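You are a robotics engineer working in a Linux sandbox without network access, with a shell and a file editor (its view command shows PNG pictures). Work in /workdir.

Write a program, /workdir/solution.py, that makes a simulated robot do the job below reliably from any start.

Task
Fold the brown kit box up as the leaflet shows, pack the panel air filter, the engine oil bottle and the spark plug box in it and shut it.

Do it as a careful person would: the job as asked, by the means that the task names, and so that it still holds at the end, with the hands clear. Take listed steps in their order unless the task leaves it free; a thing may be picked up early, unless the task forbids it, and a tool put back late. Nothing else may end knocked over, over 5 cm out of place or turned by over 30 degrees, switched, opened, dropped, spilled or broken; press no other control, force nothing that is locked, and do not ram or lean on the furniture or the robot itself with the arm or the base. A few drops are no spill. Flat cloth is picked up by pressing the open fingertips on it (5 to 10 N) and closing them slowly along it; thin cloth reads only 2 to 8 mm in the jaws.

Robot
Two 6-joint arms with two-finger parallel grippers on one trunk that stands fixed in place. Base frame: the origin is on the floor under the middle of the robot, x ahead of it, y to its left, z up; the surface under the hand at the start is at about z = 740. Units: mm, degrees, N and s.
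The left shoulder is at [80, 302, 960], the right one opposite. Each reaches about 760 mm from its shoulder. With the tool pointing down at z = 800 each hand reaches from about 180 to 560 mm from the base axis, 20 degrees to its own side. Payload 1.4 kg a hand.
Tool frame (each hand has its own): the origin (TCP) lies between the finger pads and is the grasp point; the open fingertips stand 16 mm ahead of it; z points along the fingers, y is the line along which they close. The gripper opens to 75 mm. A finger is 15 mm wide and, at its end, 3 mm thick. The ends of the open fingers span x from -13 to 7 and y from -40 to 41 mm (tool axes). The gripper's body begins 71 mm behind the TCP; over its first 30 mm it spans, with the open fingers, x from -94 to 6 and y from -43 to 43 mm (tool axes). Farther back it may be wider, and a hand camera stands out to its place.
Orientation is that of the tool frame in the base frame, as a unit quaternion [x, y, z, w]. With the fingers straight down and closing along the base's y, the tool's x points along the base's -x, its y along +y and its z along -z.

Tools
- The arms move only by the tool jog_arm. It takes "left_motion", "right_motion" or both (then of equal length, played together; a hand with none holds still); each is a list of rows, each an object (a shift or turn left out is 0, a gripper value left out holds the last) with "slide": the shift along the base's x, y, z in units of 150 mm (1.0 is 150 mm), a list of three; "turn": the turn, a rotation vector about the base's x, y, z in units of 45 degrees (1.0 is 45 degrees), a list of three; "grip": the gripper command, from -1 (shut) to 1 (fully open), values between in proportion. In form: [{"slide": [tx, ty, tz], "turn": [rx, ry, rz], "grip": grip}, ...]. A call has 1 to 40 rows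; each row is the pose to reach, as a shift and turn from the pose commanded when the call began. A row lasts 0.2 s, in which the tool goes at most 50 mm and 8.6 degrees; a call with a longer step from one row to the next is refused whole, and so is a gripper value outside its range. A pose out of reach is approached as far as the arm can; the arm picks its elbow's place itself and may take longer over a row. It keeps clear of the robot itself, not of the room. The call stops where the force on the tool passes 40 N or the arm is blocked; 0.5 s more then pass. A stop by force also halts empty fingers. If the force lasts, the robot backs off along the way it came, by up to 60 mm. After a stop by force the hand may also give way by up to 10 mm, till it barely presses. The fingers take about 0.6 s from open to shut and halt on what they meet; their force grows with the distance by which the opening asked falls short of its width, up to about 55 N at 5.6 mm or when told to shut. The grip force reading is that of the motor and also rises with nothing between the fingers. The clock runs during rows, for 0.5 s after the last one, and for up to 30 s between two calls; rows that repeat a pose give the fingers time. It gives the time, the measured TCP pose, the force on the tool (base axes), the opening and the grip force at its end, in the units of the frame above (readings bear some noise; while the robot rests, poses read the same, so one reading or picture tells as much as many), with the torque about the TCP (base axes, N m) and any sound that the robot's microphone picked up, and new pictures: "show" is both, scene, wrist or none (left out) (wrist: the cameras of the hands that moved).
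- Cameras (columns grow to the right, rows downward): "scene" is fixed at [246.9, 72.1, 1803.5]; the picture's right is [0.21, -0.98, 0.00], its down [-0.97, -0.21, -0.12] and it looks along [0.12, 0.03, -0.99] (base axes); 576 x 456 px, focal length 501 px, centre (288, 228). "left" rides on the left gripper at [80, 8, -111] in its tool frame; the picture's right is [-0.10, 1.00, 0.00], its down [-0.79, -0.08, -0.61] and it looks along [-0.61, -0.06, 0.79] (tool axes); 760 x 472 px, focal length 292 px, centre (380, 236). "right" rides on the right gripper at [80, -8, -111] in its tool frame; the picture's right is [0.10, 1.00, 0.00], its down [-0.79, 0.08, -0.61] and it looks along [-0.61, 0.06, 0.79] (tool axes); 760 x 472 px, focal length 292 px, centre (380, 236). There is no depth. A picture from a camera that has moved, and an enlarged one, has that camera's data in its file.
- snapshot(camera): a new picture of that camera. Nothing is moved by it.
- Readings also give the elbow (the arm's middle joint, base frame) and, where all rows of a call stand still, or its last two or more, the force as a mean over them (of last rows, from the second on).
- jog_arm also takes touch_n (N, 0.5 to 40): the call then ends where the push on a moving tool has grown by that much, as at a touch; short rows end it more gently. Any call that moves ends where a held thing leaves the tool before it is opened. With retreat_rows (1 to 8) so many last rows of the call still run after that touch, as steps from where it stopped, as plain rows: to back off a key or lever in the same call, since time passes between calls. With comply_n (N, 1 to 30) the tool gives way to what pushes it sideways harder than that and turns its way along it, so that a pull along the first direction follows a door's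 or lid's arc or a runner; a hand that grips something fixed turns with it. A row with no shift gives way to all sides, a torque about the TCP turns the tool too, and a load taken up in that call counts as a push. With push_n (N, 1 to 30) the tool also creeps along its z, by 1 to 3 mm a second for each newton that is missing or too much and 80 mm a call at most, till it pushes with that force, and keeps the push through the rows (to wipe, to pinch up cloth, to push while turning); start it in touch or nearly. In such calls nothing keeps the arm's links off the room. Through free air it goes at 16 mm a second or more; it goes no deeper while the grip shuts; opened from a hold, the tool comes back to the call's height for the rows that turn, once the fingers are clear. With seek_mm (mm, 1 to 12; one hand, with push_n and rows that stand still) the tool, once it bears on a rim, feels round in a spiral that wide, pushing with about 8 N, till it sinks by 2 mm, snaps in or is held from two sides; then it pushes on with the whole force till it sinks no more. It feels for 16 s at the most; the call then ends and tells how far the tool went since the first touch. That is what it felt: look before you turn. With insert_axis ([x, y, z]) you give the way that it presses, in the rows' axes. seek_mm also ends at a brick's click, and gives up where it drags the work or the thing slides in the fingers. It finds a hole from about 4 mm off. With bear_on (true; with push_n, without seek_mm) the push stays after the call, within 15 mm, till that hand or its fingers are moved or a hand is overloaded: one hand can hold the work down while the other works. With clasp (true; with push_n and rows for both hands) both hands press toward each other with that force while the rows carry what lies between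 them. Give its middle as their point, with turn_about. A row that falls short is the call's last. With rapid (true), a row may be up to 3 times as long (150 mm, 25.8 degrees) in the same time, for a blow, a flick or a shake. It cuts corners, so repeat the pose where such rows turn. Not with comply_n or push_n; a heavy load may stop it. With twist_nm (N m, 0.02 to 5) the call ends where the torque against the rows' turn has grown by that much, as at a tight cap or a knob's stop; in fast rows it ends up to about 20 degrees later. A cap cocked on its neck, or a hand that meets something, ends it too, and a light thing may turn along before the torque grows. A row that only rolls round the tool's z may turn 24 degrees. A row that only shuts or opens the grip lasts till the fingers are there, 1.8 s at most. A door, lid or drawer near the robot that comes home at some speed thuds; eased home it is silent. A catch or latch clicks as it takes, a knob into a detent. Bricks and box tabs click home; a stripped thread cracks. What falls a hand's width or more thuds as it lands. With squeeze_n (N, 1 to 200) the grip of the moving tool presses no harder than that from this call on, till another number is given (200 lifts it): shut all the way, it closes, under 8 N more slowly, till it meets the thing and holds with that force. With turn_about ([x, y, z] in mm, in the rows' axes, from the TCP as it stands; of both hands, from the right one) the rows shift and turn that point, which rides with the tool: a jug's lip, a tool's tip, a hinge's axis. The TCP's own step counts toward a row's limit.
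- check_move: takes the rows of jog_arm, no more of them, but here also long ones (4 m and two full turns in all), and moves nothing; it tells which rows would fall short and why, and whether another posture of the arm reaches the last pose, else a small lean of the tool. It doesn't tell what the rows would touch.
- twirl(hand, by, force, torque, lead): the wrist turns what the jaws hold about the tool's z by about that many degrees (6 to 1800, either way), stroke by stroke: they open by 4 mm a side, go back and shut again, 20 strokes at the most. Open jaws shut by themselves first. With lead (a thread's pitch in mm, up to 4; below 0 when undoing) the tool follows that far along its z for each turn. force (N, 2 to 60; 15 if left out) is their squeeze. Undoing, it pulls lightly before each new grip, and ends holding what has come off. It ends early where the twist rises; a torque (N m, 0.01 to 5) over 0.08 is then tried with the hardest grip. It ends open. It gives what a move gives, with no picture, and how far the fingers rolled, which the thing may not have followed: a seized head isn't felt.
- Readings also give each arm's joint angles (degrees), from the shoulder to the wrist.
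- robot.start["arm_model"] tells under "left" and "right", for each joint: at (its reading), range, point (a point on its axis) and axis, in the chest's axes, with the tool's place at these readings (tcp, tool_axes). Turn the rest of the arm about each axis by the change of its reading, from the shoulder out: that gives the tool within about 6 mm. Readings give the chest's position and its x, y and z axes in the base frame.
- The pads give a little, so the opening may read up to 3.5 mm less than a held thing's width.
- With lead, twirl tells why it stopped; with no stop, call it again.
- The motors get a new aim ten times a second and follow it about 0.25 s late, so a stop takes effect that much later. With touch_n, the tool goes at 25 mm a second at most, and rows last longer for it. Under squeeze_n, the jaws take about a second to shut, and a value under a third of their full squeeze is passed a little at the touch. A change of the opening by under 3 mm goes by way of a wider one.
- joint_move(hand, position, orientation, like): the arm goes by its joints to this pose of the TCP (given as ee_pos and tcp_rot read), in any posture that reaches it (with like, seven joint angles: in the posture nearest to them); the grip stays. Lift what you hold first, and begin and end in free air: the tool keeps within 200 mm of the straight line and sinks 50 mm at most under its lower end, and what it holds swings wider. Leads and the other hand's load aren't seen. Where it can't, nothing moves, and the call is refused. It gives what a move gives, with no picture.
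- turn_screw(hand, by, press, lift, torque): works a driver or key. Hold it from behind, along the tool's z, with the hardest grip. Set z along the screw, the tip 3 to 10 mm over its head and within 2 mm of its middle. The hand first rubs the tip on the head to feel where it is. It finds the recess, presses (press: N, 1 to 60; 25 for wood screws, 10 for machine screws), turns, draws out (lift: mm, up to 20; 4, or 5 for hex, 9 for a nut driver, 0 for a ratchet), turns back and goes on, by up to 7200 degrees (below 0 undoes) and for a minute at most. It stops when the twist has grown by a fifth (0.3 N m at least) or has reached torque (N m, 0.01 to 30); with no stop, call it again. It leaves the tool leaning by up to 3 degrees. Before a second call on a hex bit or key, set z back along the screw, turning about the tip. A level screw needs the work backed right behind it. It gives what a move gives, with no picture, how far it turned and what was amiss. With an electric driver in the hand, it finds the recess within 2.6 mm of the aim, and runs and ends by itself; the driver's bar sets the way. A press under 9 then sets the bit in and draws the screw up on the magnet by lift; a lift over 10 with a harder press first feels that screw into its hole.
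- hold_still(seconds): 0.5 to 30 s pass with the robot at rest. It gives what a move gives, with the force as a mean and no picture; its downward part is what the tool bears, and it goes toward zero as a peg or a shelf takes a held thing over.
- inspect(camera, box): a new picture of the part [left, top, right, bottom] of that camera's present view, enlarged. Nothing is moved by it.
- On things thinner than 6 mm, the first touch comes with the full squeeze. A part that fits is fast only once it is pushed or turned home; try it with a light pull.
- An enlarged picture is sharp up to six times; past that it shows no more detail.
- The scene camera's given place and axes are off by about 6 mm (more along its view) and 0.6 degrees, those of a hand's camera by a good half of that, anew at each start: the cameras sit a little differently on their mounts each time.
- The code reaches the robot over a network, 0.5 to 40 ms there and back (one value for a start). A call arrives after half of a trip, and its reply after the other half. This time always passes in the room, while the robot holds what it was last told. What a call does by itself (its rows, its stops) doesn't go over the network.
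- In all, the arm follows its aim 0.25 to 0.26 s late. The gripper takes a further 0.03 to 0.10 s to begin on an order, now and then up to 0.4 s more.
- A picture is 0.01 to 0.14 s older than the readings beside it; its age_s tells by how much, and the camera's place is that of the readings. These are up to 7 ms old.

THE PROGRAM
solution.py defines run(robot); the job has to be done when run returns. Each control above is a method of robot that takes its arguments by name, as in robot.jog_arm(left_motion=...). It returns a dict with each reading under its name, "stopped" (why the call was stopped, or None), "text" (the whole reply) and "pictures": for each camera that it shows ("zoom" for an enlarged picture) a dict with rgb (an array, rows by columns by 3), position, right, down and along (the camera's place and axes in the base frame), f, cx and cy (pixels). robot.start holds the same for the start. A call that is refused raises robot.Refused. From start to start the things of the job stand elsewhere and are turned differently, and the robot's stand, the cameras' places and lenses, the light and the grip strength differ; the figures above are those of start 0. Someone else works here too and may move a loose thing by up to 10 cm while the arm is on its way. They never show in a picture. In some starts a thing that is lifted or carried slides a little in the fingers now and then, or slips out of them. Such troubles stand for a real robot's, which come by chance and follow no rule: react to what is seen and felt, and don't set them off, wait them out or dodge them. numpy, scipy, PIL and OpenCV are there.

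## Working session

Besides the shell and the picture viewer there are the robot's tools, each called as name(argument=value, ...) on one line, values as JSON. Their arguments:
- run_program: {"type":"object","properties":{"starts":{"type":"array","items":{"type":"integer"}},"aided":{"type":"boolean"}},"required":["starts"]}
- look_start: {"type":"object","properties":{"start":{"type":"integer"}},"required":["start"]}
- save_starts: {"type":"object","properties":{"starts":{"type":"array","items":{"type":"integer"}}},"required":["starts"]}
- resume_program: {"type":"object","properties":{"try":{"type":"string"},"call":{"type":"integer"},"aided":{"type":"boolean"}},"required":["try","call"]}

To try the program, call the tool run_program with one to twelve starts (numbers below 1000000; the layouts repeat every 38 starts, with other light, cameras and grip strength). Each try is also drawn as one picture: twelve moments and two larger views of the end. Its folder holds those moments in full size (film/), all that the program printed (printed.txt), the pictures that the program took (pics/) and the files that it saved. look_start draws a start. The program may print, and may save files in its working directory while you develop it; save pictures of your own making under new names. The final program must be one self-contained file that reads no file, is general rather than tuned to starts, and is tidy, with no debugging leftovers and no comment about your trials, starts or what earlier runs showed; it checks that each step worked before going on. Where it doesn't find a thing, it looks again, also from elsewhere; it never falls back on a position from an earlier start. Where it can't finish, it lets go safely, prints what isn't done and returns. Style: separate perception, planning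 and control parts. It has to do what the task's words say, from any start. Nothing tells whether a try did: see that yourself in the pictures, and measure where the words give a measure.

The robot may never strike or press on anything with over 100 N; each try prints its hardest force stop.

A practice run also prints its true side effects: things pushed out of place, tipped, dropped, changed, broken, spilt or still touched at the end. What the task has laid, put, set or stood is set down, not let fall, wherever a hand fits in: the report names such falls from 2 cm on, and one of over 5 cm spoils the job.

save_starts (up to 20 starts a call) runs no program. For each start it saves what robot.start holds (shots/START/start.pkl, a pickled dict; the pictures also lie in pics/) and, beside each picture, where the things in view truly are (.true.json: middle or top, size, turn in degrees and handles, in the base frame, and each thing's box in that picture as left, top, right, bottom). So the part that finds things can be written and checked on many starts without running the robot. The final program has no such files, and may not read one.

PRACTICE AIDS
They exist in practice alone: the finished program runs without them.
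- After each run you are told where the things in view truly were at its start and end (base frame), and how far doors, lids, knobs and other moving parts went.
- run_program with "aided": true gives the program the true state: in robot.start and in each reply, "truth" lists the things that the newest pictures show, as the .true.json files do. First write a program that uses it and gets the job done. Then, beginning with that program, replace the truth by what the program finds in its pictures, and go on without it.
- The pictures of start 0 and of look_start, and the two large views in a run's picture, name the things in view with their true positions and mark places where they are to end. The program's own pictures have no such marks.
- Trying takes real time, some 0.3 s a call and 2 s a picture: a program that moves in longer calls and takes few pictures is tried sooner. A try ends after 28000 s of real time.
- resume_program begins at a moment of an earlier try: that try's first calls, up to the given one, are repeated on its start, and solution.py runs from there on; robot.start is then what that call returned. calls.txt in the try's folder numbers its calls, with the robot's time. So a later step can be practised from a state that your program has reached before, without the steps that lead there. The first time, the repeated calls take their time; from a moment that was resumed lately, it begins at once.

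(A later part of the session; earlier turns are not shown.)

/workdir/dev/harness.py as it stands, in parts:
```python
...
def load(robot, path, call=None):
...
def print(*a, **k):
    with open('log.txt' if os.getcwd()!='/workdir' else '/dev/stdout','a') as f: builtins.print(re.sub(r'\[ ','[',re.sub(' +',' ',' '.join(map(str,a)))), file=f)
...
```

```bash
cd /workdir; for f in e9 e10 e11 e12 e13 e14 e15 e16 e17 e18 e19 e20 e21; do echo "## $f"; cat dev/$f.py; done; cat tmp/i1.py
```

```text
## e9
def main(robot):
    W=load(robot,'/workdir/runs/019_start5/ck_cal.pkl');A=W.arms;robot=W.robot
    robot.snapshot(camera='scene')
    def drag(G,tilt,op,depth,speed):
        B=W.box;print('== drag',tilt,op,depth,speed,'goal',G[:2,3],yaw_of(G))
        R={h:rot(EZ,-35*SIDE[h])@rot(EY,-tilt)@DOWN for h in HANDS}
        P=lambda h,B,z:at(R[h],apply(B,[-130*SIDE[h],20,z]))
        A.move({h:P(h,B,25) for h in HANDS},opening={h:op for h in HANDS},settle=3)
        A.move({h:P(h,B,1.4-depth) for h in HANDS},speed=50,settle=3)
        for h in HANDS: rep(W,h)
        for t0 in (0,.5):
            A.move({h:[P(h,blend(B,G,t0+t),1.4-depth) for t in (.25,.5)] for h in HANDS},speed=speed)
            for h in HANDS: rep(W,h)
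        A.move({h:P(h,G,25) for h in HANDS},speed=50)
        W.box=true_box(robot.truth);print(tstr(robot.truth))
    for h in HANDS: A.swing(h,at(rot(EZ,-35*SIDE[h])@rot(EY,-20)@DOWN,apply(W.box,[-130*SIDE[h],20,80])))
    G=lambda x,y,a:pose(rot(EZ,a),[x,y,741.4])
    drag(G(450,50,-90),30,0,3,50)
    drag(G(450,-10,-90),20,0,2,50)
    drag(G(450,-10,-70),20,0,2,100)
    drag(G(450,0,-90),0,40,3,30)
    drag(G(405,0,-90),20,0,2,50)
    save(W,'placed')
## e10
def main(robot):
    W=load(robot,'/workdir/runs/019_start5/ck_cal.pkl');A=W.arms;robot=W.robot
    B=W.box;Rb=B[:3,:3]
    robot.snapshot(camera='scene')
    # right holds in line, left lifts the left side wall by its edge
    Rr=rot(EZ,60)@rot(EY,-35)@DOWN
    def hold(x,y,f=15):
        H=lambda z:at(Rr,apply(B,[x,y,z]),(6,0,16))
        A.move({'right':[H(30),H(1.4),Aim(H(1.4),(0,0,-f),(6,0,16))]},speed=100);rep(W,'right','hold',(6,0,16));return H
    A.swing('right',at(Rr,apply(B,[60,-80,60])))
    h='left';pt=(0,37.5,16)
    def lift(x0,y,r,N,Ft,tilt,tops,speed=40):
        print('== lift',x0,y,N,tilt)
        R=rot(EY,-tilt)@tool_rot(-EZ,-EY)
        P=lambda a,r,dz=0:B@at(R,[-x0-r*cd(a)-1.4*sd(a),y,r*sd(a)-1.4*cd(a)+dz],pt)
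        F=lambda a,N,Ft:Rb@[N*cd(a)+Ft*sd(a),0,-N*sd(a)+Ft*cd(a)]
        A.move({h:[P(0,r+6,70),P(0,r+6,10)]});A.move({h:[Aim(P(0,r+6),F(0,0,-2.5),pt),Aim(P(0,r),F(0,N+2,-2.5),pt)]},speed=40,settle=2);rep(W,h,'in',pt)
        for a in tops:
            A.move({h:Aim(P(a,r),F(a,N,Ft*min(1,.3+a/15)),pt)},speed=speed);rep(W,h,f'a{a}',pt)
        A.move({h:[P(a,r+3),P(a,r+25)]},speed=60);print(tstr(robot.truth))
    A.swing(h,at(DOWN,apply(B,[-150,-80,80])))
    H=hold(50,-83)
    lift(90,-83,55.3,5,1.5,6,(5,12,22,34,46,60))
    A.move({'right':[H(1.4),H(30)]});H=hold(50,0)
    lift(93.2,0,121.7,5,1.7,6,(3,6,12))
## e11
def main(robot):
    if robot: W=reload(robot,'/workdir/runs/021_start5/ck_placed.pkl',119);A=W.arms;robot=W.robot;B=W.box
    else: B=pose(rot(EZ,-86),[452,6,741.4])
    Rb=B[:3,:3];pl=(6,0,16)
    Rl=rot(EZ,-80)@rot(EY,-45)@DOWN;H=lambda z:at(Rl,apply(B,[10,30,z]),pl)
    h='right';pt=(0,0,16);R=rot(EZ,45)@rot(EY,-45)@DOWN
    P=lambda a,r=50:at(R,apply(B,[50,-59-r*cd(a)-4*sd(a),r*sd(a)-4*cd(a)]),pt)
    F=lambda a,f:Rb@[0,f*sd(a),f*cd(a)]
    HA=lambda a,f:Aim(H(3),-F(a,f)*[1,1,0]+[0,0,-24],pl)
    if not robot:
        for a in (30,90,130,170): print(clearances({h:(P(a),0),'left':(H(2),45)},B,{'F':a}))
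        return
    A.swing('left',H(90));A.move({'left':[H(30),H(3),HA(0,0)]},speed=100,opening={'left':45});rep(W,'left','hold',pl)
    A.swing(h,pose(None,[30,-100,60])@P(40,90));A.move({h:[P(40,85),P(25,72),P(28,50)]},opening={h:0});robot.snapshot(camera='right')
    low=30
    for top,wait in [(142,0),(142,[10]),(142,[20]),(142,[30]),(142,[30,30])]:
        aa=np.linspace(low,top,int((top-low)/10))
        A.move({h:[Aim(P(a),F(a,5),pt) for a in aa],'left':[HA(a,5) for a in aa]},speed=80,settle=4);rep(W,h,f'top {top}',pt)
        for w in wait or []: A.last=robot.hold_still(seconds=w);rep(W,h,'held',pt)
        if top==150: shot(W,'a',('left',h))
        low=60;aa=np.linspace(top,low,2+int((top-low)/12))
        A.move({h:[P(a) for a in aa],'left':[HA(a,0) for a in aa]},speed=100);print('back',tstr(robot.truth))
    robot.hold_still(seconds=15);print('later',tstr(robot.truth))
## e12
def main(robot):
    W=load(robot,'/workdir/runs/019_start5/ck_cal.pkl');A=W.arms;robot=W.robot;B=W.box
    D=[]
    for h,R,p in [('left',rot(EY,-10)@DOWN,[370,295,740]),('left',rot(EY,-40)@DOWN,[365,300,740]),('right',rot(EZ,10)@rot(EY,-30)@DOWN,[360,-60,740]),('right',rot(EZ,70)@rot(EY,-35)@rot(EZ,-70)@DOWN,[360,-70,740])]:
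        p=np.array(p,float);pt=(0,0,16);p[2]+=3
        A.swing(h,at(R,p+[0,0,70]));A.grip(h,0)
        for dz,F in [(12,(0,0,0)),(0,(0,0,-6)),(0,(0,0,-12)),(0,(0,0,-22)),(0,(8,0,-20)),(0,(0,0,-20)),(0,(-8,0,-20)),(0,(0,0,-20)),(0,(0,8,-20)),(0,(0,0,-20)),(0,(0,-8,-20)),(0,(0,0,-12)),(0,(0,0,-6)),(12,(0,0,0))]:
            try: A.move({h:Aim(at(R,p+[0,0,dz]),F)},speed=80,settle=4,show='wrist')
            except RuntimeError as e: print(e);break
            pic=A.last['pictures'][h]
            o=fit_flat(pic,inv(A.where(h)@A.model[h].mount)@B,(20,12,6,3))
            if o is None: continue
            M,m,e=o
            D.append((h,inverse(h,A.command[h]),A.q(h),A.force(h),np.array(A.last[h+'_ft_torque']),np.array(F),B@inv(M)@inv(A.model[h].mount),A.where(h)))
            print(h[0],F,A.force(h),'cam',apply(D[-1][6],pt)-p,'model',apply(D[-1][7],pt)-p,len(m[0]),round(e,2))
        A.move({h:at(R,p+[0,0,70])});W.park(h)
    pickle.dump(D,open('k.pkl','wb'))
## e13
def drag(W,G,press=6):
    A=W.arms;B=W.box
    R={h:rot(EZ,-35*SIDE[h])@rot(EY,-14)@DOWN for h in HANDS};pt=(5,0,16)
    spot=lambda h,B,z=0:apply(B,[-130*SIDE[h],0,z])
    P=lambda h,B,z:at(R[h],spot(h,B,z),pt)
    def path(h):
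        ts=np.linspace(0,1,5)
        F=lambda t:unit(spot(h,blend(B,G,t+.01))-spot(h,blend(B,G,t)))*(.55*press+.7)-EZ*press
        return [P(h,B,20),P(h,B,0),Aim(P(h,B,1),-EZ*press,pt)]+[Aim(P(h,blend(B,G,t),1),F(t),pt) for t in ts]+[Aim(P(h,G,1),F(1),pt)]*2+[Aim(P(h,G,1),-EZ*press,pt),P(h,G,1),P(h,G,20)]
    A.move({h:path(h) for h in HANDS},speed=50,opening={h:0 for h in HANDS})
    W.box=true_box(W.robot.truth);print('drag',tstr(W.robot.truth))
def main(robot):
    robot=Spy(robot);W=World(robot);A=W.arms;robot.W=Spy.W0=W
    W.calibrate();save(W,'cal')
    robot.snapshot(camera='scene')
    for h in HANDS: A.swing(h,at(rot(EZ,-35*SIDE[h])@rot(EY,-20)@DOWN,apply(W.box,[-130*SIDE[h],0,80])))
    for k in range(3): drag(W,pose(rot(EZ,-90),[380,0,741.4]))
    for h in HANDS: W.park(h)
    print([t for t in robot.truth if t['name']=='brown kit box'])
## e14
def main(robot):
    W=load(robot,'030_start26',call=34);A=W.arms;robot=W.robot
    robot.snapshot(camera='scene')
    pt=(5,0,16)
    def drag(turn,goal,tilt,press,lat,speed=60,log=1):
        B=W.box;print('== drag',turn,goal,tilt,press,lat)
        R={h:rot(EZ,-30*SIDE[h])@rot(EY,-tilt)@DOWN for h in HANDS}
        c0=apply(B,[0,20,1]);c1=np.r_[goal,c0[2]]
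        spot=lambda h,t:c0+t*(c1-c0)+rot(EZ,(t-.5)*turn)@[0,110*SIDE[h],0]
        P=lambda h,t,z=0:at(R[h],spot(h,t)+z*EZ,pt)
        F=lambda h,t:unit(spot(h,t+.01)-spot(h,t))*lat-EZ*press
        A.move({h:P(h,0,30) for h in HANDS},opening={h:0 for h in HANDS})
        A.move({h:[P(h,0,-1),Aim(P(h,0),-EZ*press,pt)] for h in HANDS},speed=60)
        def show(t):
            print(t,*[f"{h[0]} err{apply(A.where(h),pt)-apply(A.aim(h),pt)} F{A.force(h)}" for h in HANDS],tstr(robot.truth))
        show(0)
        for t0 in (0,.5):
            A.move({h:[Aim(P(h,t0+t),F(h,t0+t),pt) for t in (0,.125,.25,.375,.5)] for h in HANDS},speed=speed);show(t0+.5)
        A.move({h:[Aim(P(h,1),-EZ*press,pt),P(h,1),P(h,1,30)] for h in HANDS},speed=80)
        W.box=true_box(robot.truth);print('centre',apply(W.box,[0,20,0]),tstr(robot.truth))
    for h in HANDS: A.swing(h,at(rot(EZ,-30*SIDE[h])@rot(EY,-20)@DOWN,apply(W.box,[-130*SIDE[h],0,80])))
    drag(-35,(380,0),14,6,4)
    drag(-35,(390,0),25,6,4)
    shot(W,'a')
## e15
def main(robot):
    W=load(robot,'030_start26',call=34);A=W.arms;robot=W.robot
    rng=np.random.default_rng(0);D=[]
    for tilt,x in ((15,330),(40,520)):
        C={h:at(rot(EZ,-30*SIDE[h])@rot(EY,-tilt)@DOWN,[x,140*SIDE[h],840]) for h in HANDS}
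        for h in HANDS: A.swing(h,C[h])
        for k in range(16):
            q0={h:A.q(h) for h in HANDS}
            sp=(40,150)[k%2]
            A.move({h:C[h]@small_pose(rng.uniform(-1,1,6)*[25,25,25,6,6,6]) for h in HANDS},speed=sp)
            for h in HANDS:
                qc=inverse(h,A.command[h]);D.append((h,sp,tilt,qc-q0[h],A.q(h)-qc,A.force(h),read_pose(A.last,h)[:3,3]-A.command[h][:3,3]))
    pickle.dump(D,open('D.pkl','wb'))
## e16
def main(robot):
    W=load(robot,'052_start26',call=161);A=W.arms;robot=W.robot
    robot.snapshot(camera='scene');sync(W);W.park('left')
    fold_side(W,'left')
    for h in HANDS: W.park(h)
    shot(W,'a',('zoom',))
## e17
def main(robot):
    W=load(robot,'033_start26',call=42);A=W.arms;robot=W.robot
    for x,y,pitch,roll in ((300,(380,-300),0,0),(540,(60,-60),25,90),(370,(130,-130),0,0)):
        P=lambda h,z:at(rot(EY,-pitch)@rot(EZ,-roll*SIDE[h])@DOWN,[x,y[h=='right'],740+z])
        for h in HANDS: A.swing(h,P(h,50))
        A.move({h:P(h,8) for h in HANDS},opening={h:0 for h in HANDS},settle=2)
        L={h:[] for h in HANDS};z0=3*(x>300)
        for z in np.arange(2,-6,-1)+z0:
            A.move({h:P(h,z) for h in HANDS})
            for h in HANDS: L[h].append((apply(A.model[h].tool(A.q(h)),(0,0,16))[2]-740-z0,A.force(h)[2]))
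        for h in HANDS: print(x,h[0],np.array(L[h])[:,0],np.array(L[h])[:,1].round())
        A.move({h:P(h,50) for h in HANDS})
## e18
def main(robot):
    W=load(robot,'060_start26',call=205);A=W.arms;robot=W.robot
    hold=WallGrip(W,'left')
    roll_side(W,'right',hold);hold.leave()
    for h in HANDS: W.park(h)
    shot(W,'c')
## e19
HIDE='[LR](Fe|Be|o|t|i)'
def main(robot):
    W=load(robot,'067_start26',call=237);A=W.arms;robot=W.robot
    shut_lid(W,'right')
    for h in HANDS: W.park(h)
    shot(W,'c')
## e20
HIDE='[LR](Fe|Be|o|t|i)'
def main(robot):
    W=load(robot,'069_start26',call=245);A=W.arms;robot=W.robot
    sync(W)
    hold = Hold(W, 'left', 10, 86, (10, 26), (6, 2, 16), 24);hold.place[2]=59.5
    ramp(W,'right',hold)
    for h in HANDS: W.park(h)
    shot(W,'c')
## e21
HIDE='[LR](Fe|Be|o|t|i)'
def main(robot):
    W=load(robot,'073_start26',call=254);A=W.arms;robot=W.robot
    press_home(W,'right')
    for h in HANDS: W.park(h)
    shot(W,'c')
import sys;sys.path.insert(0,'/workdir')
from solution import *
import json,glob
def items(s):
    T={}
    for f in glob.glob(f'/workdir/shots/{s}/pics/*.true.json'):
        for t in json.load(open(f))['things']: T[t['name']]=t
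    return T
if __name__=='__main__':
  for p in (0,15,25,35,45,55):
    builtins.print(p,[ (min(r),max(r)) for m in (3,8) for r in [[r for r in range(150,900,5) if joint_margin('left',at(rot(EY,-p)@DOWN,[60+r,300,748]))>m]]])
  for s in range(38):
    T=items(s);b=T['brown kit box'];o=f"{s} box {b['centre'][0]:.0f},{b['centre'][1]:.0f},{b['yaw']:.0f} "
    for n in ('panel air filter','spark plug box','engine oil bottle'):
        if n not in T: o+='| none ';continue
        t=T[n];c=np.array(t['centre']);res={}
        for p in (25,35,45):
            res[p]=max(joint_margin(h,at(rot(EZ,t['yaw']+k)@rot(EY,-p)@DOWN,[c[0],c[1],748])) for h in HANDS for k in (0,180))
        h=1 if c[1]>0 else -1;d=c[:2]-[60,300*h]
        o+=f"| {c[0]:.0f},{c[1]:.0f} r{np.hypot(*d):.0f} a{(t['yaw']-np.degrees(np.arctan2(d[1],d[0]))+90)%180-90:.0f} {[p for p in res if res[p]>5][:1]} "
    builtins.print(o)
```

```bash
cd /workdir; ls runs | tail -5; ls runs/074_start26 runs/074_start26/film; head -5 runs/074_start26/calls.txt | cut -c1-200; ls shots/0 shots/0/pics; python3 -c "
import json;d=json.load(open('shots/0/pics/000_scene.true.json'));
for t in d['things']:print(str(t)[:330])"; du -sh runs; df -h . | tail -1
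```

```text
070_start26
071_start26
072_start26
073_start26
074_start26
runs/074_start26:
calls.txt
ck_auto.pkl
film
film.png
log.txt
pics
printed.txt
s_0268_c.png
solution.py

runs/074_start26/film:
00_372s.png
01_372s.png
02_394s.png
03_394s.png
04_394s.png
05_394s.png
06_415s.png
07_415s.png
08_415s.png
09_415s.png
10_416s.png
11_416s.png
1 1.7 s joint_move
2 3.3 s joint_move
3 3.3 s snapshot
4 3.6 s inspect
5 5.4 s joint_move
shots/0:
pics
start.pkl

shots/0/pics:
000_left.json
000_left.png
000_left.true.json
000_right.json
000_right.png
000_right.true.json
000_scene.json
000_scene.png
000_scene.true.json
{'name': 'brown kit box', 'centre': [296.0, 149.0, 741.0], 'size': [186.0, 118.0, 3.0], 'yaw': -89.0, 'tilt': 0, 'foot_top_z': [740.0, 743.0], 'box': [206, 221, 303, 294]}
{'name': 'panel air filter', 'centre': [563.0, 373.0, 750.0], 'size': [72.0, 48.0, 20.0], 'yaw': 110.0, 'tilt': 0, 'foot_top_z': [740.0, 760.0], 'box': [161, 100, 198, 128]}
{'name': 'brown kit box inside', 'top': [300.0, 149.0, 743.0], 'size': [142.0, 91.0], 'yaw': -89.0}
{'name': 'engine oil bottle', 'centre': [460.0, -225.0, 752.0], 'size': [88.0, 44.0, 24.0], 'yaw': -126.0, 'tilt': 0, 'foot_top_z': [740.0, 764.0], 'box': [424, 195, 463, 235]}
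{'name': 'spark plug box', 'centre': [435.0, 350.0, 752.0], 'size': [85.0, 24.0, 24.0], 'yaw': 119.0, 'tilt': 0, 'foot_top_z': [740.0, 764.0], 'box': [164, 161, 198, 177]}
{'name': 'brown kit box left inner wall', 'centre': [294.0, 336.0, 741.0], 'handles': [[294.0, 356.0, 741.0]], 'moves': 'turns', 'axis': [1.0, 0.01, 0.0], 'pivot': [295.0, 307.0, 741.0], 'now': 0.0, 'shut_open': [90.0, 0.0], 'box': [150, 213, 187, 268]}
{'name': 'brown kit box left wall top', 'centre': [295.0, 304.0, 741.0], 'moves': 'turns', 'axis': [1.0, 0.01, 0.0], 'pivot': [295.0, 300.0, 741.0], 'now': 0.0, 'shut_open': [90.0, 0.0], 'box': [176, 216, 190, 269]}
{'name': 'brown kit box right wall top', 'centre': [298.0, -6.0, 741.0], 'moves': 'turns', 'axis': [-1.0, -0.01, 0.0], 'pivot': [298.0, -2.0, 741.0], 'now': 0.0, 'shut_open': [90.0, 0.0], 'box': [321, 286, 326, 298]}
{'name': 'brown kit box right outer wall', 'centre': [298.0, 26.0, 741.0], 'moves': 'turns', 'axis': [-1.0, -0.01, 0.0], 'pivot': [297.0, 56.0, 741.0], 'now': -0.0, 'shut_open': [90.0, 0.0], 'box': [293, 250, 323, 299]}
{'name': 'brown kit box right inner wall', 'centre': [298.0, -38.0, 741.0], 'handles': [[299.0, -58.0, 741.0]], 'moves': 'turns', 'axis': [-1.0, -0.01, 0.0], 'pivot': [298.0, -9.0, 741.0], 'now': 0.0, 'shut_open': [90.0, 0.0], 'box': [324, 285, 354, 302]}
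{'name': 'brown kit box left outer wall', 'centre': [295.0, 271.0, 741.0], 'moves': 'turns', 'axis': [1.0, 0.01, 0.0], 'pivot': [295.0, 242.0, 741.0], 'now': -0.0, 'shut_open': [90.0, 0.0], 'box': [178, 215, 217, 276]}
{'name': 'brown kit box right front ear', 'centre': [211.0, 32.0, 741.0], 'handles': [[215.0, 11.0, 741.0]], 'moves': 'turns', 'axis': [-1.0, -0.01, 0.0], 'pivot': [209.0, 58.0, 741.0], 'now': -0.0, 'shut_open': [90.0, 0.0], 'box': [287, 294, 317, 321]}
{'name': 'brown kit box left front ear', 'centre': [208.0, 264.0, 741.0], 'handles': [[212.0, 285.0, 741.0]], 'moves': 'turns', 'axis': [1.0, 0.01, 0.0], 'pivot': [207.0, 238.0, 741.0], 'now': -0.0, 'shut_open': [90.0, 0.0], 'box': [177, 273, 207, 302]}
{'name': 'brown kit box left back ear', 'centre': [382.0, 266.0, 741.0], 'handles': [[378.0, 287.0, 741.0]], 'moves': 'turns', 'axis': [1.0, 0.01, 0.0], 'pivot': [384.0, 240.0, 741.0], 'now': 0.0, 'shut_open': [90.0, 0.0], 'box': [195, 194, 224, 220]}
{'name': 'brown kit box right back ear', 'centre': [384.0, 34.0, 741.0], 'handles': [[381.0, 13.0, 741.0]], 'moves': 'turns', 'axis': [-1.0, -0.01, 0.0], 'pivot': [386.0, 60.0, 741.0], 'now': 0.0, 'shut_open': [90.0, 0.0]}
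{'name': 'brown kit box front wall', 'centre': [209.0, 148.0, 741.0], 'moves': 'turns', 'axis': [-0.01, 1.0, 0.0], 'pivot': [237.0, 148.0, 741.0], 'now': -0.0, 'shut_open': [90.0, 0.0], 'box': [201, 276, 292, 321]}
655M	runs
/dev/vda        252G  2.3G   79G   3% /
```

```bash
cd /workdir; for r in 033 037 040 041 042 045 048 049 052 060 062 067; do echo "## $r"; awk '/^def main/{f=1} f' runs/${r}_start26/solution.py; done
```

```text
## 033
def main(robot):
    W=load(robot,'030_start26',call=34);A=W.arms;robot=W.robot
    robot.snapshot(camera='scene')
    slide_blank(W,pose(rot(EZ,180),[410,0,741.4]));sync(W)
    for h in HANDS: W.park(h)
    robot.snapshot(camera='scene');sync(W)
    hold=Hold(W,'right',30,20,(15,20));A.swing('right',hold.above(80).T);hold.take();err(W,'right')
    pry(W,'left',hold,30,59,58.4,45,14,4.7,lambda a:err(W,'left',a));sync(W)
    shot(W,'a')
## 037
def main(robot):
    W=load(robot,'033_start26',call=42);A=W.arms;robot=W.robot
    robot.snapshot(camera='scene');sync(W)
    down,along,up=plan_slide(A,W.box,pose(rot(EZ,180),[410,0,741.4]));print(len(along),[apply(inv(W.box)@along[1][h],(0,0,16)) for h in HANDS])
    for h in HANDS: A.swing(h,pose(None,[0,0,30])@down[0][h])
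    for k,(steps,speed) in enumerate(((down,120),(along[:2],60),(along[2:5],60),(along[5:9],60),(along[9:-1],60))):
        A.move({h:[step[h] for step in steps] for h in HANDS},speed=speed,opening={h:0 for h in HANDS},settle=3*(steps is down))
        W.note([apply(inv(true_box(robot.truth))@A.where(h),(0,0,16)) for h in HANDS])
        if k in(1,2,4):
            for h in HANDS: closeup(W,h,f'{h}{k}',half=90)
            robot.snapshot(camera='scene')
## 040
def main(robot):
    W=load(robot,'033_start26',call=42);A=W.arms;robot=W.robot
    robot.snapshot(camera='scene');sync(W)
    slide_blank(W,pose(rot(EZ,180),[410,0,741.4]))
    for h in HANDS: W.park(h)
    robot.snapshot(camera='scene');sync(W)
    hold=Hold(W,'right',30,20,(15,20));A.swing('right',hold.above(80).T);hold.take()
    hand='left';side=Side(W.box,hand)
    for k,(pitch,lean,thrust) in enumerate(((0,6,14),(0,6,18))):
        tip=lambda angle,gap=0,height=0,force=(0,0,0):side.aim(arc(30,59,58.4+gap,angle,CARD/2)+height*EZ,(pitch,lean),(0,20,16),force,40)
        if k==0: A.swing(hand,tip(0,5,70).T)
        A.move({hand:[tip(0,5,40),tip(0,5,10)],'right':[hold.against()]*2},settle=1)
        z=feel_table(A,{hand:tip(0,4).T})[hand]
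        A.move({hand:[tip(0,4,z-.8),tip(0,-8,z-.8)]},speed=40);W.note(f'touch {z:.1f}')
        for a in (0,4,9,14,20,30,45):
            force=arc_force(a,4.7*min(1,a/12)-3*(a==0),thrust)
            A.move({hand:tip(a,0,z,force),'right':hold.against(force)},speed=50);W.note(a)
            if a>3 and A.last['left_opening']<40.1: break
        else: break
## 041
def main(robot):
    W=load(robot,'040_start26',call=53);A=W.arms;robot=W.robot
    robot.snapshot(camera='scene');sync(W)
    hold=Hold(W,'right',-25,20,(15,25),press=22);A.swing('right',hold.above(80).T);hold.take()
    pry_front(W,'left',hold)
    hold.leave()
    slip_under_lid(W,'right')
    hold=Hold(W,'left',-20,15,(20,55),(6,2,16));A.move({'left':hold.above(50)});hold.take();W.note('held')
    raise_wall(W,'right',hold,35)
    shot(W,'a')
## 042
def main(robot):
    W=load(robot,'041_start26',call=70);A=W.arms;robot=W.robot
    robot.snapshot(camera='scene');sync(W)
    A.swing('right',pose(DOWN,[400,-280,850]))
    hold=Hold(W,'left',-20,15,(20,55),(6,2,16));A.move({'left':hold.above(50)});hold.take();robot.snapshot(camera='right')
    pry(W,'right',hold,-20,59,224.8,1.3,((26,7.5),(42,7)),.08)
    raise_wall(W,'right',hold,284,35)
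    shot(W,'a')
## 045
def main(robot):
    W=load(robot,'042_start26',call=86);A=W.arms;robot=W.robot
    hold=Hold(W,'left',-20,15,(20,55),(6,2,16));robot.snapshot(camera='scene');hold.leave(15)
    hold=Hold(W,'left',-10,5,(15,50),(6,2,16));hold.take()
    get_under_back_wall(W,'right')
    raise_wall(W,'right',hold,35)
    shot(W,'a')
## 048
def main(robot):
    W=load(robot,'042_start26',call=86);A=W.arms;robot=W.robot
    hold=Hold(W,'left',-20,15,(20,55),(6,2,16));robot.snapshot(camera='scene');hold.leave(15)
    Hold(W,'left',-10,5,(0,50),(0,2,16)).take()
    fold_back_wall(W,'right')
    fold_front_wall(W,'left')
    W.park('left')
    carry_by_front_wall(W,'right',pose(rot(EZ,-90),[415,0,741.4]))
    W.park('right')
    shot(W,'a',('scene',))
## 049
def main(robot):
    W=load(robot,'048_start26',call=109);A=W.arms;robot=W.robot
    robot.snapshot(camera='scene');sync(W)
    fold_front_wall(W,'left')
    W.park('left')
    carry_by_front_wall(W,'right',pose(rot(EZ,-90),[415,0,741.4]))
    W.park('right')
    shot(W,'a',('scene',))
## 052
def main(robot):
    W=load(robot,'049_start26',call=129);A=W.arms;robot=W.robot
    robot.snapshot(camera='scene');sync(W)
    for h in HANDS:
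        hold=Hold(W,other(h),-10,125,(20,30),(6,2,16),14)
        A.swing(hold.hand,hold.above(90).T);hold.take()
        fold_ears(W,h)
        hold.leave(90)
    W.park('right');robot.snapshot(camera='left');sync(W)
    fold_side(W,'left')
    for h in HANDS: W.park(h)
    shot(W,'a',('zoom',))
## 060
def main(robot):
    W=load(robot,'059_start26',call=199);A=W.arms;robot=W.robot
    EarGrip(W,'right').leave()
    robot.snapshot(camera='scene');sync(W)
    fold_other_side(W,'right')
    for h in HANDS: W.park(h)
    shot(W,'c')
## 062
def main(robot):
    W=load(robot,'060_start26',call=205);A=W.arms;robot=W.robot
    hold=WallGrip(W,'left')
    roll_side(W,'right',hold);hold.leave()
    for h in HANDS: W.park(h)
    shot(W,'c')
## 067
def main(robot):
    W=load(robot,'062_start26',call=224);A=W.arms;robot=W.robot
    robot.snapshot(camera='scene');sync(W)
    crease_tuck(W,'left')
    enter_wings(W,'left')
    robot.snapshot(camera='scene');sync(W)
    shut_lid(W,'right')
    for h in HANDS: W.park(h)
    shot(W,'c')
```

```bash
cd /workdir; for r in 042 048 049 052 060 062 067; do echo "## $r"; cut -c1-230 runs/${r}_start26/log.txt | head -24; done
```

```text
## 042
71 sync box [415, 0, 741] -179 t0 F=13
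82 pried l e[0 1 -3] F[1 -6 -16] o0.0 r e[0 4 0] F[-1 -9 -1] o40.3 box [415, 0, 741] -179 t0 F=13 B=9 lid=21 tuck=7
83 set l e[-1 2 -3] F[0 -1 -16] o0.0 r e[0 1 -2] F[-4 0 2] o39.7 box [415, 0, 741] -179 t0 F=13 lid=5 tuck=1
85 pried l e[0 1 -3] F[1 -4 -17] o0.0 r e[0 -2 1] F[0 -5 -3] o39.9 box [415, 0, 741] -179 t0 F=13 lid=54 tuck=6
86 set l e[-1 2 -4] F[1 0 -15] o0.0 r e[-1 1 -1] F[1 1 -1] o39.7 box [415, 0, 741] -179 t0 F=13 lid=18 tuck=1
run:797 main:837 raise_wall:638 move:368 RuntimeError('stopped in row 12 (right hand): the force on the tool passed its limit at 47 N (the readings are from after the stop); the commanded pose is now the measured one')
last call 88
real 60
## 048
92 up l e[1 0 -2] F[1 1 -19] o0.0 r e[0 2 -1] F[0 -3 -1] o0.0 box [415, 0, 741] -179 t0 F=12 B=7 lid=51
94 in l e[1 -1 -2] F[-1 -3 -16] o0.0 r e[0 4 -4] F[0 -5 0] o0.0 box [415, 0, 741] -179 t0 F=12 B=9 lid=51
95 80 l e[0 0 -2] F[1 -3 -16] o0.0 r e[0 -2 1] F[-1 -4 5] o0.0 box [415, 1, 741] -179 t0 F=12 B=81 lid=27
96 back l e[2 1 -2] F[-1 0 -18] o0.0 r e[-1 1 -2] F[2 0 -1] o0.0 box [415, 1, 741] -179 t0 F=12 B=36 lid=27
100 145 l e[1 1 -2] F[1 1 -17] o0.0 r e[-1 1 1] F[1 -7 -10] o0.0 box [415, 1, 741] -179 t0 F=12 B=139 lid=12 RBe=-8
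101 left l e[1 1 -2] F[-3 0 2] o0.0 r e[-1 -4 2] F[2 -3 -6] o0.0 box [416, 8, 741] -178 t0 F=12 B=137 lid=13 RBe=-5
102 lid back l e[1 1 -2] F[0 -2 2] o0.0 r e[0 -5 2] F[2 -3 -7] o0.0 box [416, 9, 741] -178 t0 F=12 B=136 lid=-27 tuck=-1 LBe=-4 RBe=-4
107 back l e[3 1 -2] F[0 0 -17] o0.0 r e[0 0 0] F[0 -1 -1] o0.0 box [416, 9, 741] -178 t0 F=12 B=76 lid=-1 tuck=-1 RBe=-1
112 held l e[1 0 1] F[-1 -1 1] o0.0 r e[-1 0 -1] F[0 1 -18] o0.0 box [416, 9, 741] -178 t0 F=12 B=76 lid=-1 LBe=-1 RBe=-1
115 in l e[-1 3 -4] F[3 -5 -2] o0.0 r e[-3 0 -1] F[0 -6 -17] o0.0 box [416, 9, 741] -178 t0 F=17 B=76 lid=-1 LBe=-1 RBe=-1
run:861 main:900 fold_front_wall:689 turn:647 move:368 RuntimeError('stopped in row 15 (right hand): the force on the tool passed its limit at 40 N (the readings are from after the stop); the commanded pose is now the measured one
last call 116
real 103
## 049
110 sync box [416, 9, 741] -178 t0 F=12 B=76 lid=-1 tuck=-1
113 held l e[1 1 1] F[0 -1 1] o0.0 r e[-1 -1 0] F[-1 1 -19] o0.0 box [416, 9, 741] -178 t0 F=12 B=76 lid=-1 LBe=-1 RBe=-1
116 in l e[-1 1 -2] F[1 -1 -2] o0.0 r e[-1 -2 -1] F[-1 -4 -19] o0.0 box [416, 9, 741] -178 t0 F=13 B=76 lid=-1 RBe=-1
117 145 l e[-2 1 0] F[2 -9 -9] o0.0 r e[-1 -3 0] F[-1 1 -18] o0.0 box [416, 9, 741] -178 t0 F=140 B=76 lid=-1 LFe=-10 RFe=-10 RBe=-1
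119 back l e[-1 1 0] F[0 0 1] o0.0 r e[-2 0 -1] F[1 -1 -18] o0.0 box [416, 9, 741] -178 t0 F=84 B=76 lid=-1 LFe=-1 RFe=-1 RBe=-1
125 gripped r e[0 1 -2] F[0 0 -1] o2.3 box [417, 8, 741] -178 t0 F=85 B=76 lid=-1 LFe=-1 RFe=-1 RBe=-1
126 carried r e[0 0 0] F[3 -2 -1] o2.3 box [416, 3, 744] -90 t1 F=84 B=75 lid=-1 LFe=-1 RFe=-1 RBe=-1
shot a box [416, 3, 741] -90 t0 
last call 130
real 75
## 052
130 sync box [416, 3, 741] -90 t0 
136 95 l e[0 -2 2] F[-1 0 3] o0.0 r e[-1 1 -1] F[-1 1 -10] o0.0 box [415, 3, 741] -90 t0 LFe=-1 RFe=-1 LBe=99 RBe=-1
137 170 l e[3 1 2] F[3 -2 -2] o0.0 r e[-1 2 -2] F[-1 1 -9] o0.0 box [415, 3, 741] -90 t0 B=69 lid=-1 RFe=-1 LBe=169 RBe=-1
139 back l e[1 1 2] F[-2 0 1] o0.0 r e[-1 2 -2] F[-1 0 -10] o0.0 box [415, 3, 741] -90 t0 LFe=-1 RFe=-1 LBe=100 RBe=-1
141 95 l e[-1 -2 1] F[2 -1 -2] o0.0 r e[-2 1 -1] F[0 2 -10] o0.0 box [415, 3, 741] -90 t0 F=83 LFe=100 RFe=-1 LBe=100 RBe=-1
142 170 l e[1 -2 1] F[-6 -1 0] o0.0 r e[-1 2 -2] F[-1 1 -10] o0.0 box [415, 3, 741] -90 t0 F=73 B=69 LFe=172 RFe=-1 LBe=102 RBe=-1
144 back l e[0 1 1] F[0 0 2] o0.0 r e[-2 2 -2] F[0 0 -10] o0.0 box [414, 3, 741] -90 t0 F=73 LFe=102 RFe=-1 LBe=100 RBe=-1
151 95 l e[-1 2 -1] F[-1 1 -12] o0.0 r e[0 -2 0] F[0 -1 3] o0.0 box [414, 3, 741] -90 t0 LFe=102 RFe=-1 LBe=100 RBe=101
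152 170 l e[-2 1 -2] F[0 1 -12] o0.0 r e[3 2 2] F[4 -2 -2] o0.0 box [414, 3, 741] -90 t0 B=68 lid=-1 LFe=102 LBe=100 RBe=170
154 back l e[-2 2 -2] F[-1 1 -11] o0.0 r e[0 0 0] F[1 0 1] o0.0 box [414, 3, 741] -90 t0 LFe=102 LBe=100 RBe=101
156 95 l e[-1 2 -2] F[-1 1 -12] o0.0 r e[-1 -3 1] F[2 0 -1] o0.0 box [414, 3, 741] -90 t0 F=83 LFe=102 RFe=102 LBe=100 RBe=101
157 170 l e[-1 1 -1] F[0 1 -13] o0.0 r e[0 0 0] F[-4 1 0] o0.0 box [414, 3, 741] -90 t0 F=76 B=68 LFe=102 RFe=172 LBe=100 RBe=105
159 back l e[-2 2 -2] F[0 0 -12] o0.0 r e[0 1 0] F[-1 0 2] o0.0 box [414, 3, 741] -90 t0 F=75 LFe=102 RFe=102 LBe=100 RBe=101
162 sync box [414, 3, 742] -90 t0 F=75 B=68 lid=-1 tuck=-1 LFe=102 RFe=102 LBe=100
171 pried l e[-2 -5 0] F[1 -5 0] o39.9 r e[-1 -1 -1] F[-2 -4 -17] o0.0 box [414, 3, 741] -90 t0 F=75 B=68 LFe=102 RFe=102 LBe=100 RBe=101 Lo=10 Lt=15 Li=14
172 set l e[-1 1 -1] F[3 -2 0] o39.7 r e[0 0 -1] F[-1 1 -18] o0.0 box [414, 3, 741] -90 t0 F=75 B=68 LFe=102 RFe=102 LBe=100 RBe=101 Lt=1 Li=1
174 pried l e[2 -21 0] F[0 -1 1] o39.7 r e[-3 0 -2] F[1 -5 -15] o0.0 box [414, 3, 741] -90 t0 F=75 B=68 LFe=102 RFe=102 LBe=100 RBe=101 Lo=1
175 set l e[-1 -1 -1] F[3 0 -1] o39.7 r e[-1 2 -1] F[1 -2 -17] o0.0 box [414, 3, 741] -90 t0 F=75 B=68 LFe=102 RFe=102 LBe=100 RBe=101 Lo=1
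177 90 l e[-1 -3 2] F[0 0 2] o0.0 r e[-1 1 -1] F[1 1 -17] o0.0 box [414, 3, 741] -90 t0 F=75 B=68 LFe=102 RFe=102 LBe=100 RBe=101 Lo=1
178 135 l e[-4 -3 -1] F[1 -1 1] o21.0 r e[-1 2 -1] F[1 -1 -16] o0.0 box [414, 3, 741] -90 t0 F=75 B=68 LFe=102 RFe=102 LBe=100 RBe=101 Lo=1
179 180 l e[-6 6 -6] F[3 -1 -1] o58.8 r e[-1 1 -1] F[0 0 -16] o0.0 box [414, 3, 741] -90 t0 F=75 B=68 LFe=102 RFe=102 LBe=100 RBe=101 Lo=1
180 210 l e[-3 6 -3] F[3 -3 -1] o48.7 r e[-1 0 -1] F[0 1 -17] o0.0 box [414, 3, 741] -90 t0 F=75 B=68 LFe=102 RFe=102 LBe=100 RBe=101 Lo=1
181 240 l e[0 1 0] F[0 0 -1] o30.7 r e[-1 1 -1] F[1 0 -17] o0.0 box [414, 3, 741] -90 t0 F=75 B=68 LFe=102 RFe=102 LBe=100 RBe=101 Lo=1
182 260 l e[0 1 -1] F[0 2 -2] o17.6 r e[-1 1 -1] F[0 0 -17] o0.0 box [414, 3, 741] -90 t0 F=75 B=68 LFe=100 RFe=102 LBe=100 RBe=101 Lo=1
## 060
203 sync box [416, 3, 741] -89 t0 B=88 lid=-4 LFe=90 RFe=101 RBe=97 Lo=90 Lt=88 Li=92 Rt=1
205 held l e[-1 1 -2] F[0 -1 -1] o9.0 r e[-2 0 -1] F[-1 1 1] o36.1 box [416, 5, 742] -89 t0 F=84 B=88 lid=-4 LFe=90 RFe=101 RBe=97 Lo=90 Lt=88 Li=93
207 tilted l e[-1 1 -1] F[-3 1 2] o9.0 r e[0 1 0] F[1 0 -1] o0.0 box [415, 6, 750] -89 t5 F=84 B=86 lid=-4 LFe=90 RFe=101 Lo=90 Lt=88 Li=93 Rt=1 Ri=1
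209 down l e[-2 1 -1] F[0 0 -10] o9.0 r e[-1 0 0] F[2 -1 0] o0.0 box [415, 6, 742] -89 t0 F=84 B=86 LFe=90 RFe=101 RBe=97 Lo=90 Lt=88 Li=93 Ro=7 Rt=4 Ri=4
210 135 l e[-4 1 -2] F[2 -2 -8] o9.0 r e[-2 -4 2] F[3 -1 -2] o20.8 box [415, 6, 741] -89 t0 F=84 Rw=-1 LFe=90 RFe=101 RBe=98 Lo=90 Lt=88 Li=93 Ro=91 Rt=27 Ri=14
211 180 l e[-2 2 -2] F[2 -2 -10] o9.0 r e[-2 1 -1] F[1 -1 -2] o58.2 box [415, 6, 741] -89 t0 F=84 Rw=-1 LFe=90 RFe=101 RBe=101 Lo=90 Lt=88 Li=93 Ro=88 Rt=78 Ri=11
212 210 l e[-3 3 -3] F[3 -1 -8] o9.0 r e[2 -3 3] F[3 -2 -6] o49.4 box [415, 6, 741] -89 t0 F=86 B=86 Rw=-1 LFe=90 RFe=108 RBe=108 Lo=90 Lt=88 Li=93 Ro=91 Rt=68 Ri=46
213 240 l e[-3 2 -2] F[2 -1 -9] o9.0 r e[5 -2 3] F[0 1 -3] o31.1 box [415, 7, 741] -89 t0 F=86 B=86 Rw=-1 LFe=90 RFe=92 RBe=92 Lo=90 Lt=88 Li=93 Ro=89 Rt=93 Ri=55
214 260 l e[-2 2 -2] F[1 -2 -9] o9.0 r e[5 -4 8] F[7 -3 -17] o19.3 box [415, 7, 741] -89 t0 F=86 B=86 Rw=-1 LFe=90 RFe=91 RBe=91 Lo=90 Lt=88 Li=93 Ro=90 Rt=86 Ri=77
 ( stopped in row 1 (right hand): the held thing left the tool; the commanded pose is now the measured one )
215 270 l e[0 0 0] F[0 0 -2] o9.0 r e[0 0 0] F[1 -1 -2] o9.9 box [416, 7, 741] -88 t0 F=86 B=86 LFe=90 RFe=90 RBe=90 Lo=90 Lt=88 Li=93 Ro=90 Rt=69 Ri=109
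216 shut l e[0 0 0] F[0 0 -1] o9.0 r e[1 0 0] F[0 1 -4] o8.6 box [416, 7, 742] -88 t0 F=86 B=86 LFe=90 RFe=90 RBe=90 Lo=90 Lt=88 Li=93 Ro=90 Rt=67 Ri=113
217 dragged l e[2 0 0] F[-1 0 -1] o9.0 r e[7 -3 10] F[9 -1 -22] o8.8 box [420, 9, 742] -87 t0 F=86 B=86 LFe=90 RFe=90 RBe=90 Lo=90 Lt=88 Li=93 Ro=90 Rt=68 Ri=112
221 pressed l e[1 -2 0] F[0 0 -1] o9.0 r e[-1 -1 -1] F[1 0 1] o0.0 box [418, 6, 742] -88 t0 F=86 Rw=-1 LFe=90 RFe=90 RBe=90 Lo=90 Lt=88 Li=93 Ro=50 Rt=47 Ri=61
shot c box [417, 4, 741] -89 t0 
last call 227
real 88
## 062
207 tilted l e[-1 1 -1] F[-1 1 1] o9.0 r e[0 0 0] F[1 0 -1] o0.0 box [415, 6, 751] -89 t5 F=84 B=86 lid=-4 LFe=90 Lo=90 Lt=88 Li=93 Rt=1 Ri=1
209 down l e[-1 1 -1] F[-1 0 -10] o9.0 r e[0 1 -1] F[-2 -1 2] o0.0 box [415, 6, 742] -89 t0 F=84 B=86 LFe=90 RBe=97 Lo=90 Lt=88 Li=93 Ro=8 Rt=4 Ri=4
210 210 l e[-2 2 -2] F[2 0 -7] o9.0 r e[1 -3 2] F[3 -1 -4] o48.1 box [415, 6, 741] -89 t0 F=85 Rw=-1 LFe=90 RFe=105 RBe=104 Lo=90 Lt=88 Li=93 Ro=91 Rt=69 Ri=46
211 240 l e[0 2 -1] F[0 1 -10] o9.0 r e[4 -2 3] F[-1 1 -3] o29.2 box [415, 7, 741] -89 t0 F=85 B=86 LFe=90 RFe=92 RBe=92 Lo=90 Lt=88 Li=93 Ro=90 Rt=95 Ri=53
212 260 l e[0 2 -2] F[-1 1 -8] o9.0 r e[5 -4 3] F[-1 1 -4] o17.2 box [415, 7, 741] -89 t0 F=85 Rw=-1 LFe=90 RFe=92 RBe=92 Lo=90 Lt=88 Li=93 Ro=90 Rt=84 Ri=81
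 ( stopped in row 1 (right hand): the held thing left the tool; the commanded pose is now the measured one )
213 270 l e[1 0 0] F[0 0 -4] o9.0 r e[0 0 0] F[1 1 -1] o13.0 box [415, 7, 741] -89 t0 F=85 Rw=-1 LFe=90 RFe=90 RBe=90 Lo=90 Lt=88 Li=93 Ro=90 Rt=68 Ri=106
214 shut tabX 82.23 z 0.59 (89.8 69.6 106.0) l e[0 0 0] F[1 -1 -3] o9.0 r e[0 0 0] F[-1 1 -1] o11.1 box [415, 7, 741] -89 t0 F=85 Rw=-1 LFe=90 RFe=90 RBe=90 Lo=90 Lt=88 Li=93 Ro=90 Rt=70 Ri=106
215 dragged tabX 86.90 z -0.39 (89.7 76.6 103.7) l e[0 0 0] F[0 1 -2] o9.0 r e[9 -4 8] F[4 1 -13] o9.0 box [416, 8, 742] -89 t0 F=85 B=86 LFe=90 RFe=90 RBe=90 Lo=90 Lt=88 Li=93 Ro=90 Rt=77 Ri=104
 NOTE 219 heard click, click
219 pressed l e[0 0 0] F[1 0 -3] o9.0 r e[0 0 0] F[-3 1 1] o0.0 box [416, 8, 741] -89 t0 F=85 Rw=-1 LFe=90 RFe=90 RBe=90 Lo=90 Lt=88 Li=93 Ro=90 Rt=81 Ri=98
shot c box [416, 5, 741] -89 t0 
last call 225
real 70
## 067
225 sync box [416, 5, 741] -89 t0 
229 gripped l e[0 -1 -2] F[0 0 0] o2.1 r e[0 -1 -1] F[2 0 0] o2.1 box [413, 4, 743] -89 t1 B=86 lid=-2
230 creased l e[-1 1 -2] F[3 -1 1] o2.1 r e[1 -2 1] F[-5 0 -1] o2.1 box [412, 6, 744] -88 t1 B=86 lid=-3 tuck=40
232 free l e[0 0 -1] F[-3 1 -1] o40.1 r e[1 -1 0] F[-4 1 -1] o2.1 box [412, 4, 743] -88 t1 B=86 lid=-3 tuck=39
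234 gripped l e[-1 0 -2] F[2 0 0] o2.1 r e[1 -1 0] F[-4 0 0] o2.1 box [412, 4, 744] -88 t1 lid=-3 Lw=-1
235 (74, 93) l e[0 2 0] F[1 -3 0] o2.1 r e[-1 -1 0] F[2 -3 -1] o2.1 box [412, 9, 742] -89 t0 lid=19 Lw=93 Rw=91
236 (49, 92) l e[-1 0 0] F[-1 1 -1] o2.1 r e[0 -2 2] F[-1 1 -5] o2.1 box [413, 7, 742] -89 t0 Lw=91 Rw=91
237 sync box [413, 7, 742] -89 t0 Lw=91 Rw=91
239 on tuck l e[-1 1 0] F[1 -1 -2] o2.1 r e[-2 0 0] F[0 0 -2] o55.2 box [415, 7, 742] -88 t0 F=85 B=86 lid=43 tuck=34 Lw=90 Rw=86
241 free l e[-1 1 0] F[5 0 -1] o0.0 r e[-1 -2 0] F[0 0 -2] o55.4 box [414, 5, 741] -87 t0 F=85 lid=42 tuck=35 Lw=86 Rw=86
243 held l e[0 3 -3] F[2 0 -22] o0.0 r e[-1 -2 0] F[0 -1 -2] o55.2 box [414, 5, 742] -87 t0 F=85 B=86 lid=42 tuck=35 Lw=86 Rw=86
244 (49, 55, 44, 2) l e[0 3 -3] F[1 0 -22] o0.0 r e[-8 -1 2] F[4 -2 -6] o56.5 box [414, 5, 741] -87 t0 F=85 B=86 lid=48 tuck=29 Lw=87 Rw=87
245 (47, 70, 44, 3) l e[1 3 -2] F[0 0 -22] o0.0 r e[-14 -1 1] F[2 0 -8] o52.9 box [414, 5, 741] -87 t0 F=85 B=86 lid=54 tuck=33 Lw=88 Rw=88
246 (44, 85, 44, 4) l e[1 3 -2] F[0 0 -21] o0.0 r e[-18 -1 -5] F[8 -1 -8] o50.4 box [415, 5, 741] -87 t0 F=85 B=84 lid=62 tuck=40 Lw=88 Rw=88
247 (38, 100, 44, 4.5) l e[6 3 -3] F[0 1 -21] o0.0 r e[-10 0 -8] F[10 -2 -9] o49.8 box [424, 7, 741] -85 t0 F=85 B=84 lid=66 tuck=58 Lw=88 Rw=88
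248 (31, 104, 42, 4.5) l e[7 4 -3] F[0 0 -22] o0.0 r e[-3 0 -2] F[7 -2 -7] o49.6 box [425, 7, 741] -85 t0 F=85 B=84 lid=68 tuck=68 Lw=88 Rw=88
249 (26, 105, 35, 5) l e[6 4 -3] F[1 0 -21] o0.0 r e[0 1 2] F[8 -2 -7] o49.6 box [425, 7, 741] -85 t0 F=85 B=84 lid=68 tuck=70 Lw=88 Rw=88
250 (18, 100, 26, 5) l e[15 8 -5] F[-2 0 -19] o0.0 r e[6 4 6] F[6 -2 -4] o31.3 box [445, 11, 741] -79 t0 F=85 B=84 lid=71 tuck=49 Lw=88 Rw=88
251 in l e[14 8 -5] F[-1 0 -20] o0.0 r e[-7 6 -5] F[4 -2 -1] o41.2 box [445, 11, 741] -79 t0 F=85 B=84 lid=85 tuck=47 Lw=88
253 shut l e[1 1 0] F[0 0 1] o0.0 r e[-12 16 -14] F[0 1 -2] o41.2 box [451, 10, 741] -79 t0 F=86 lid=87 tuck=49 Lw=89 Rw=89
254 off l e[1 1 1] F[0 0 2] o0.0 r e[-1 0 0] F[2 -1 2] o41.2 box [457, 13, 741] -81 t0 F=86 lid=69 tuck=39 Lw=88 Rw=88
shot c box [457, 13, 741] -81 t0 
last call 257
real 134
```

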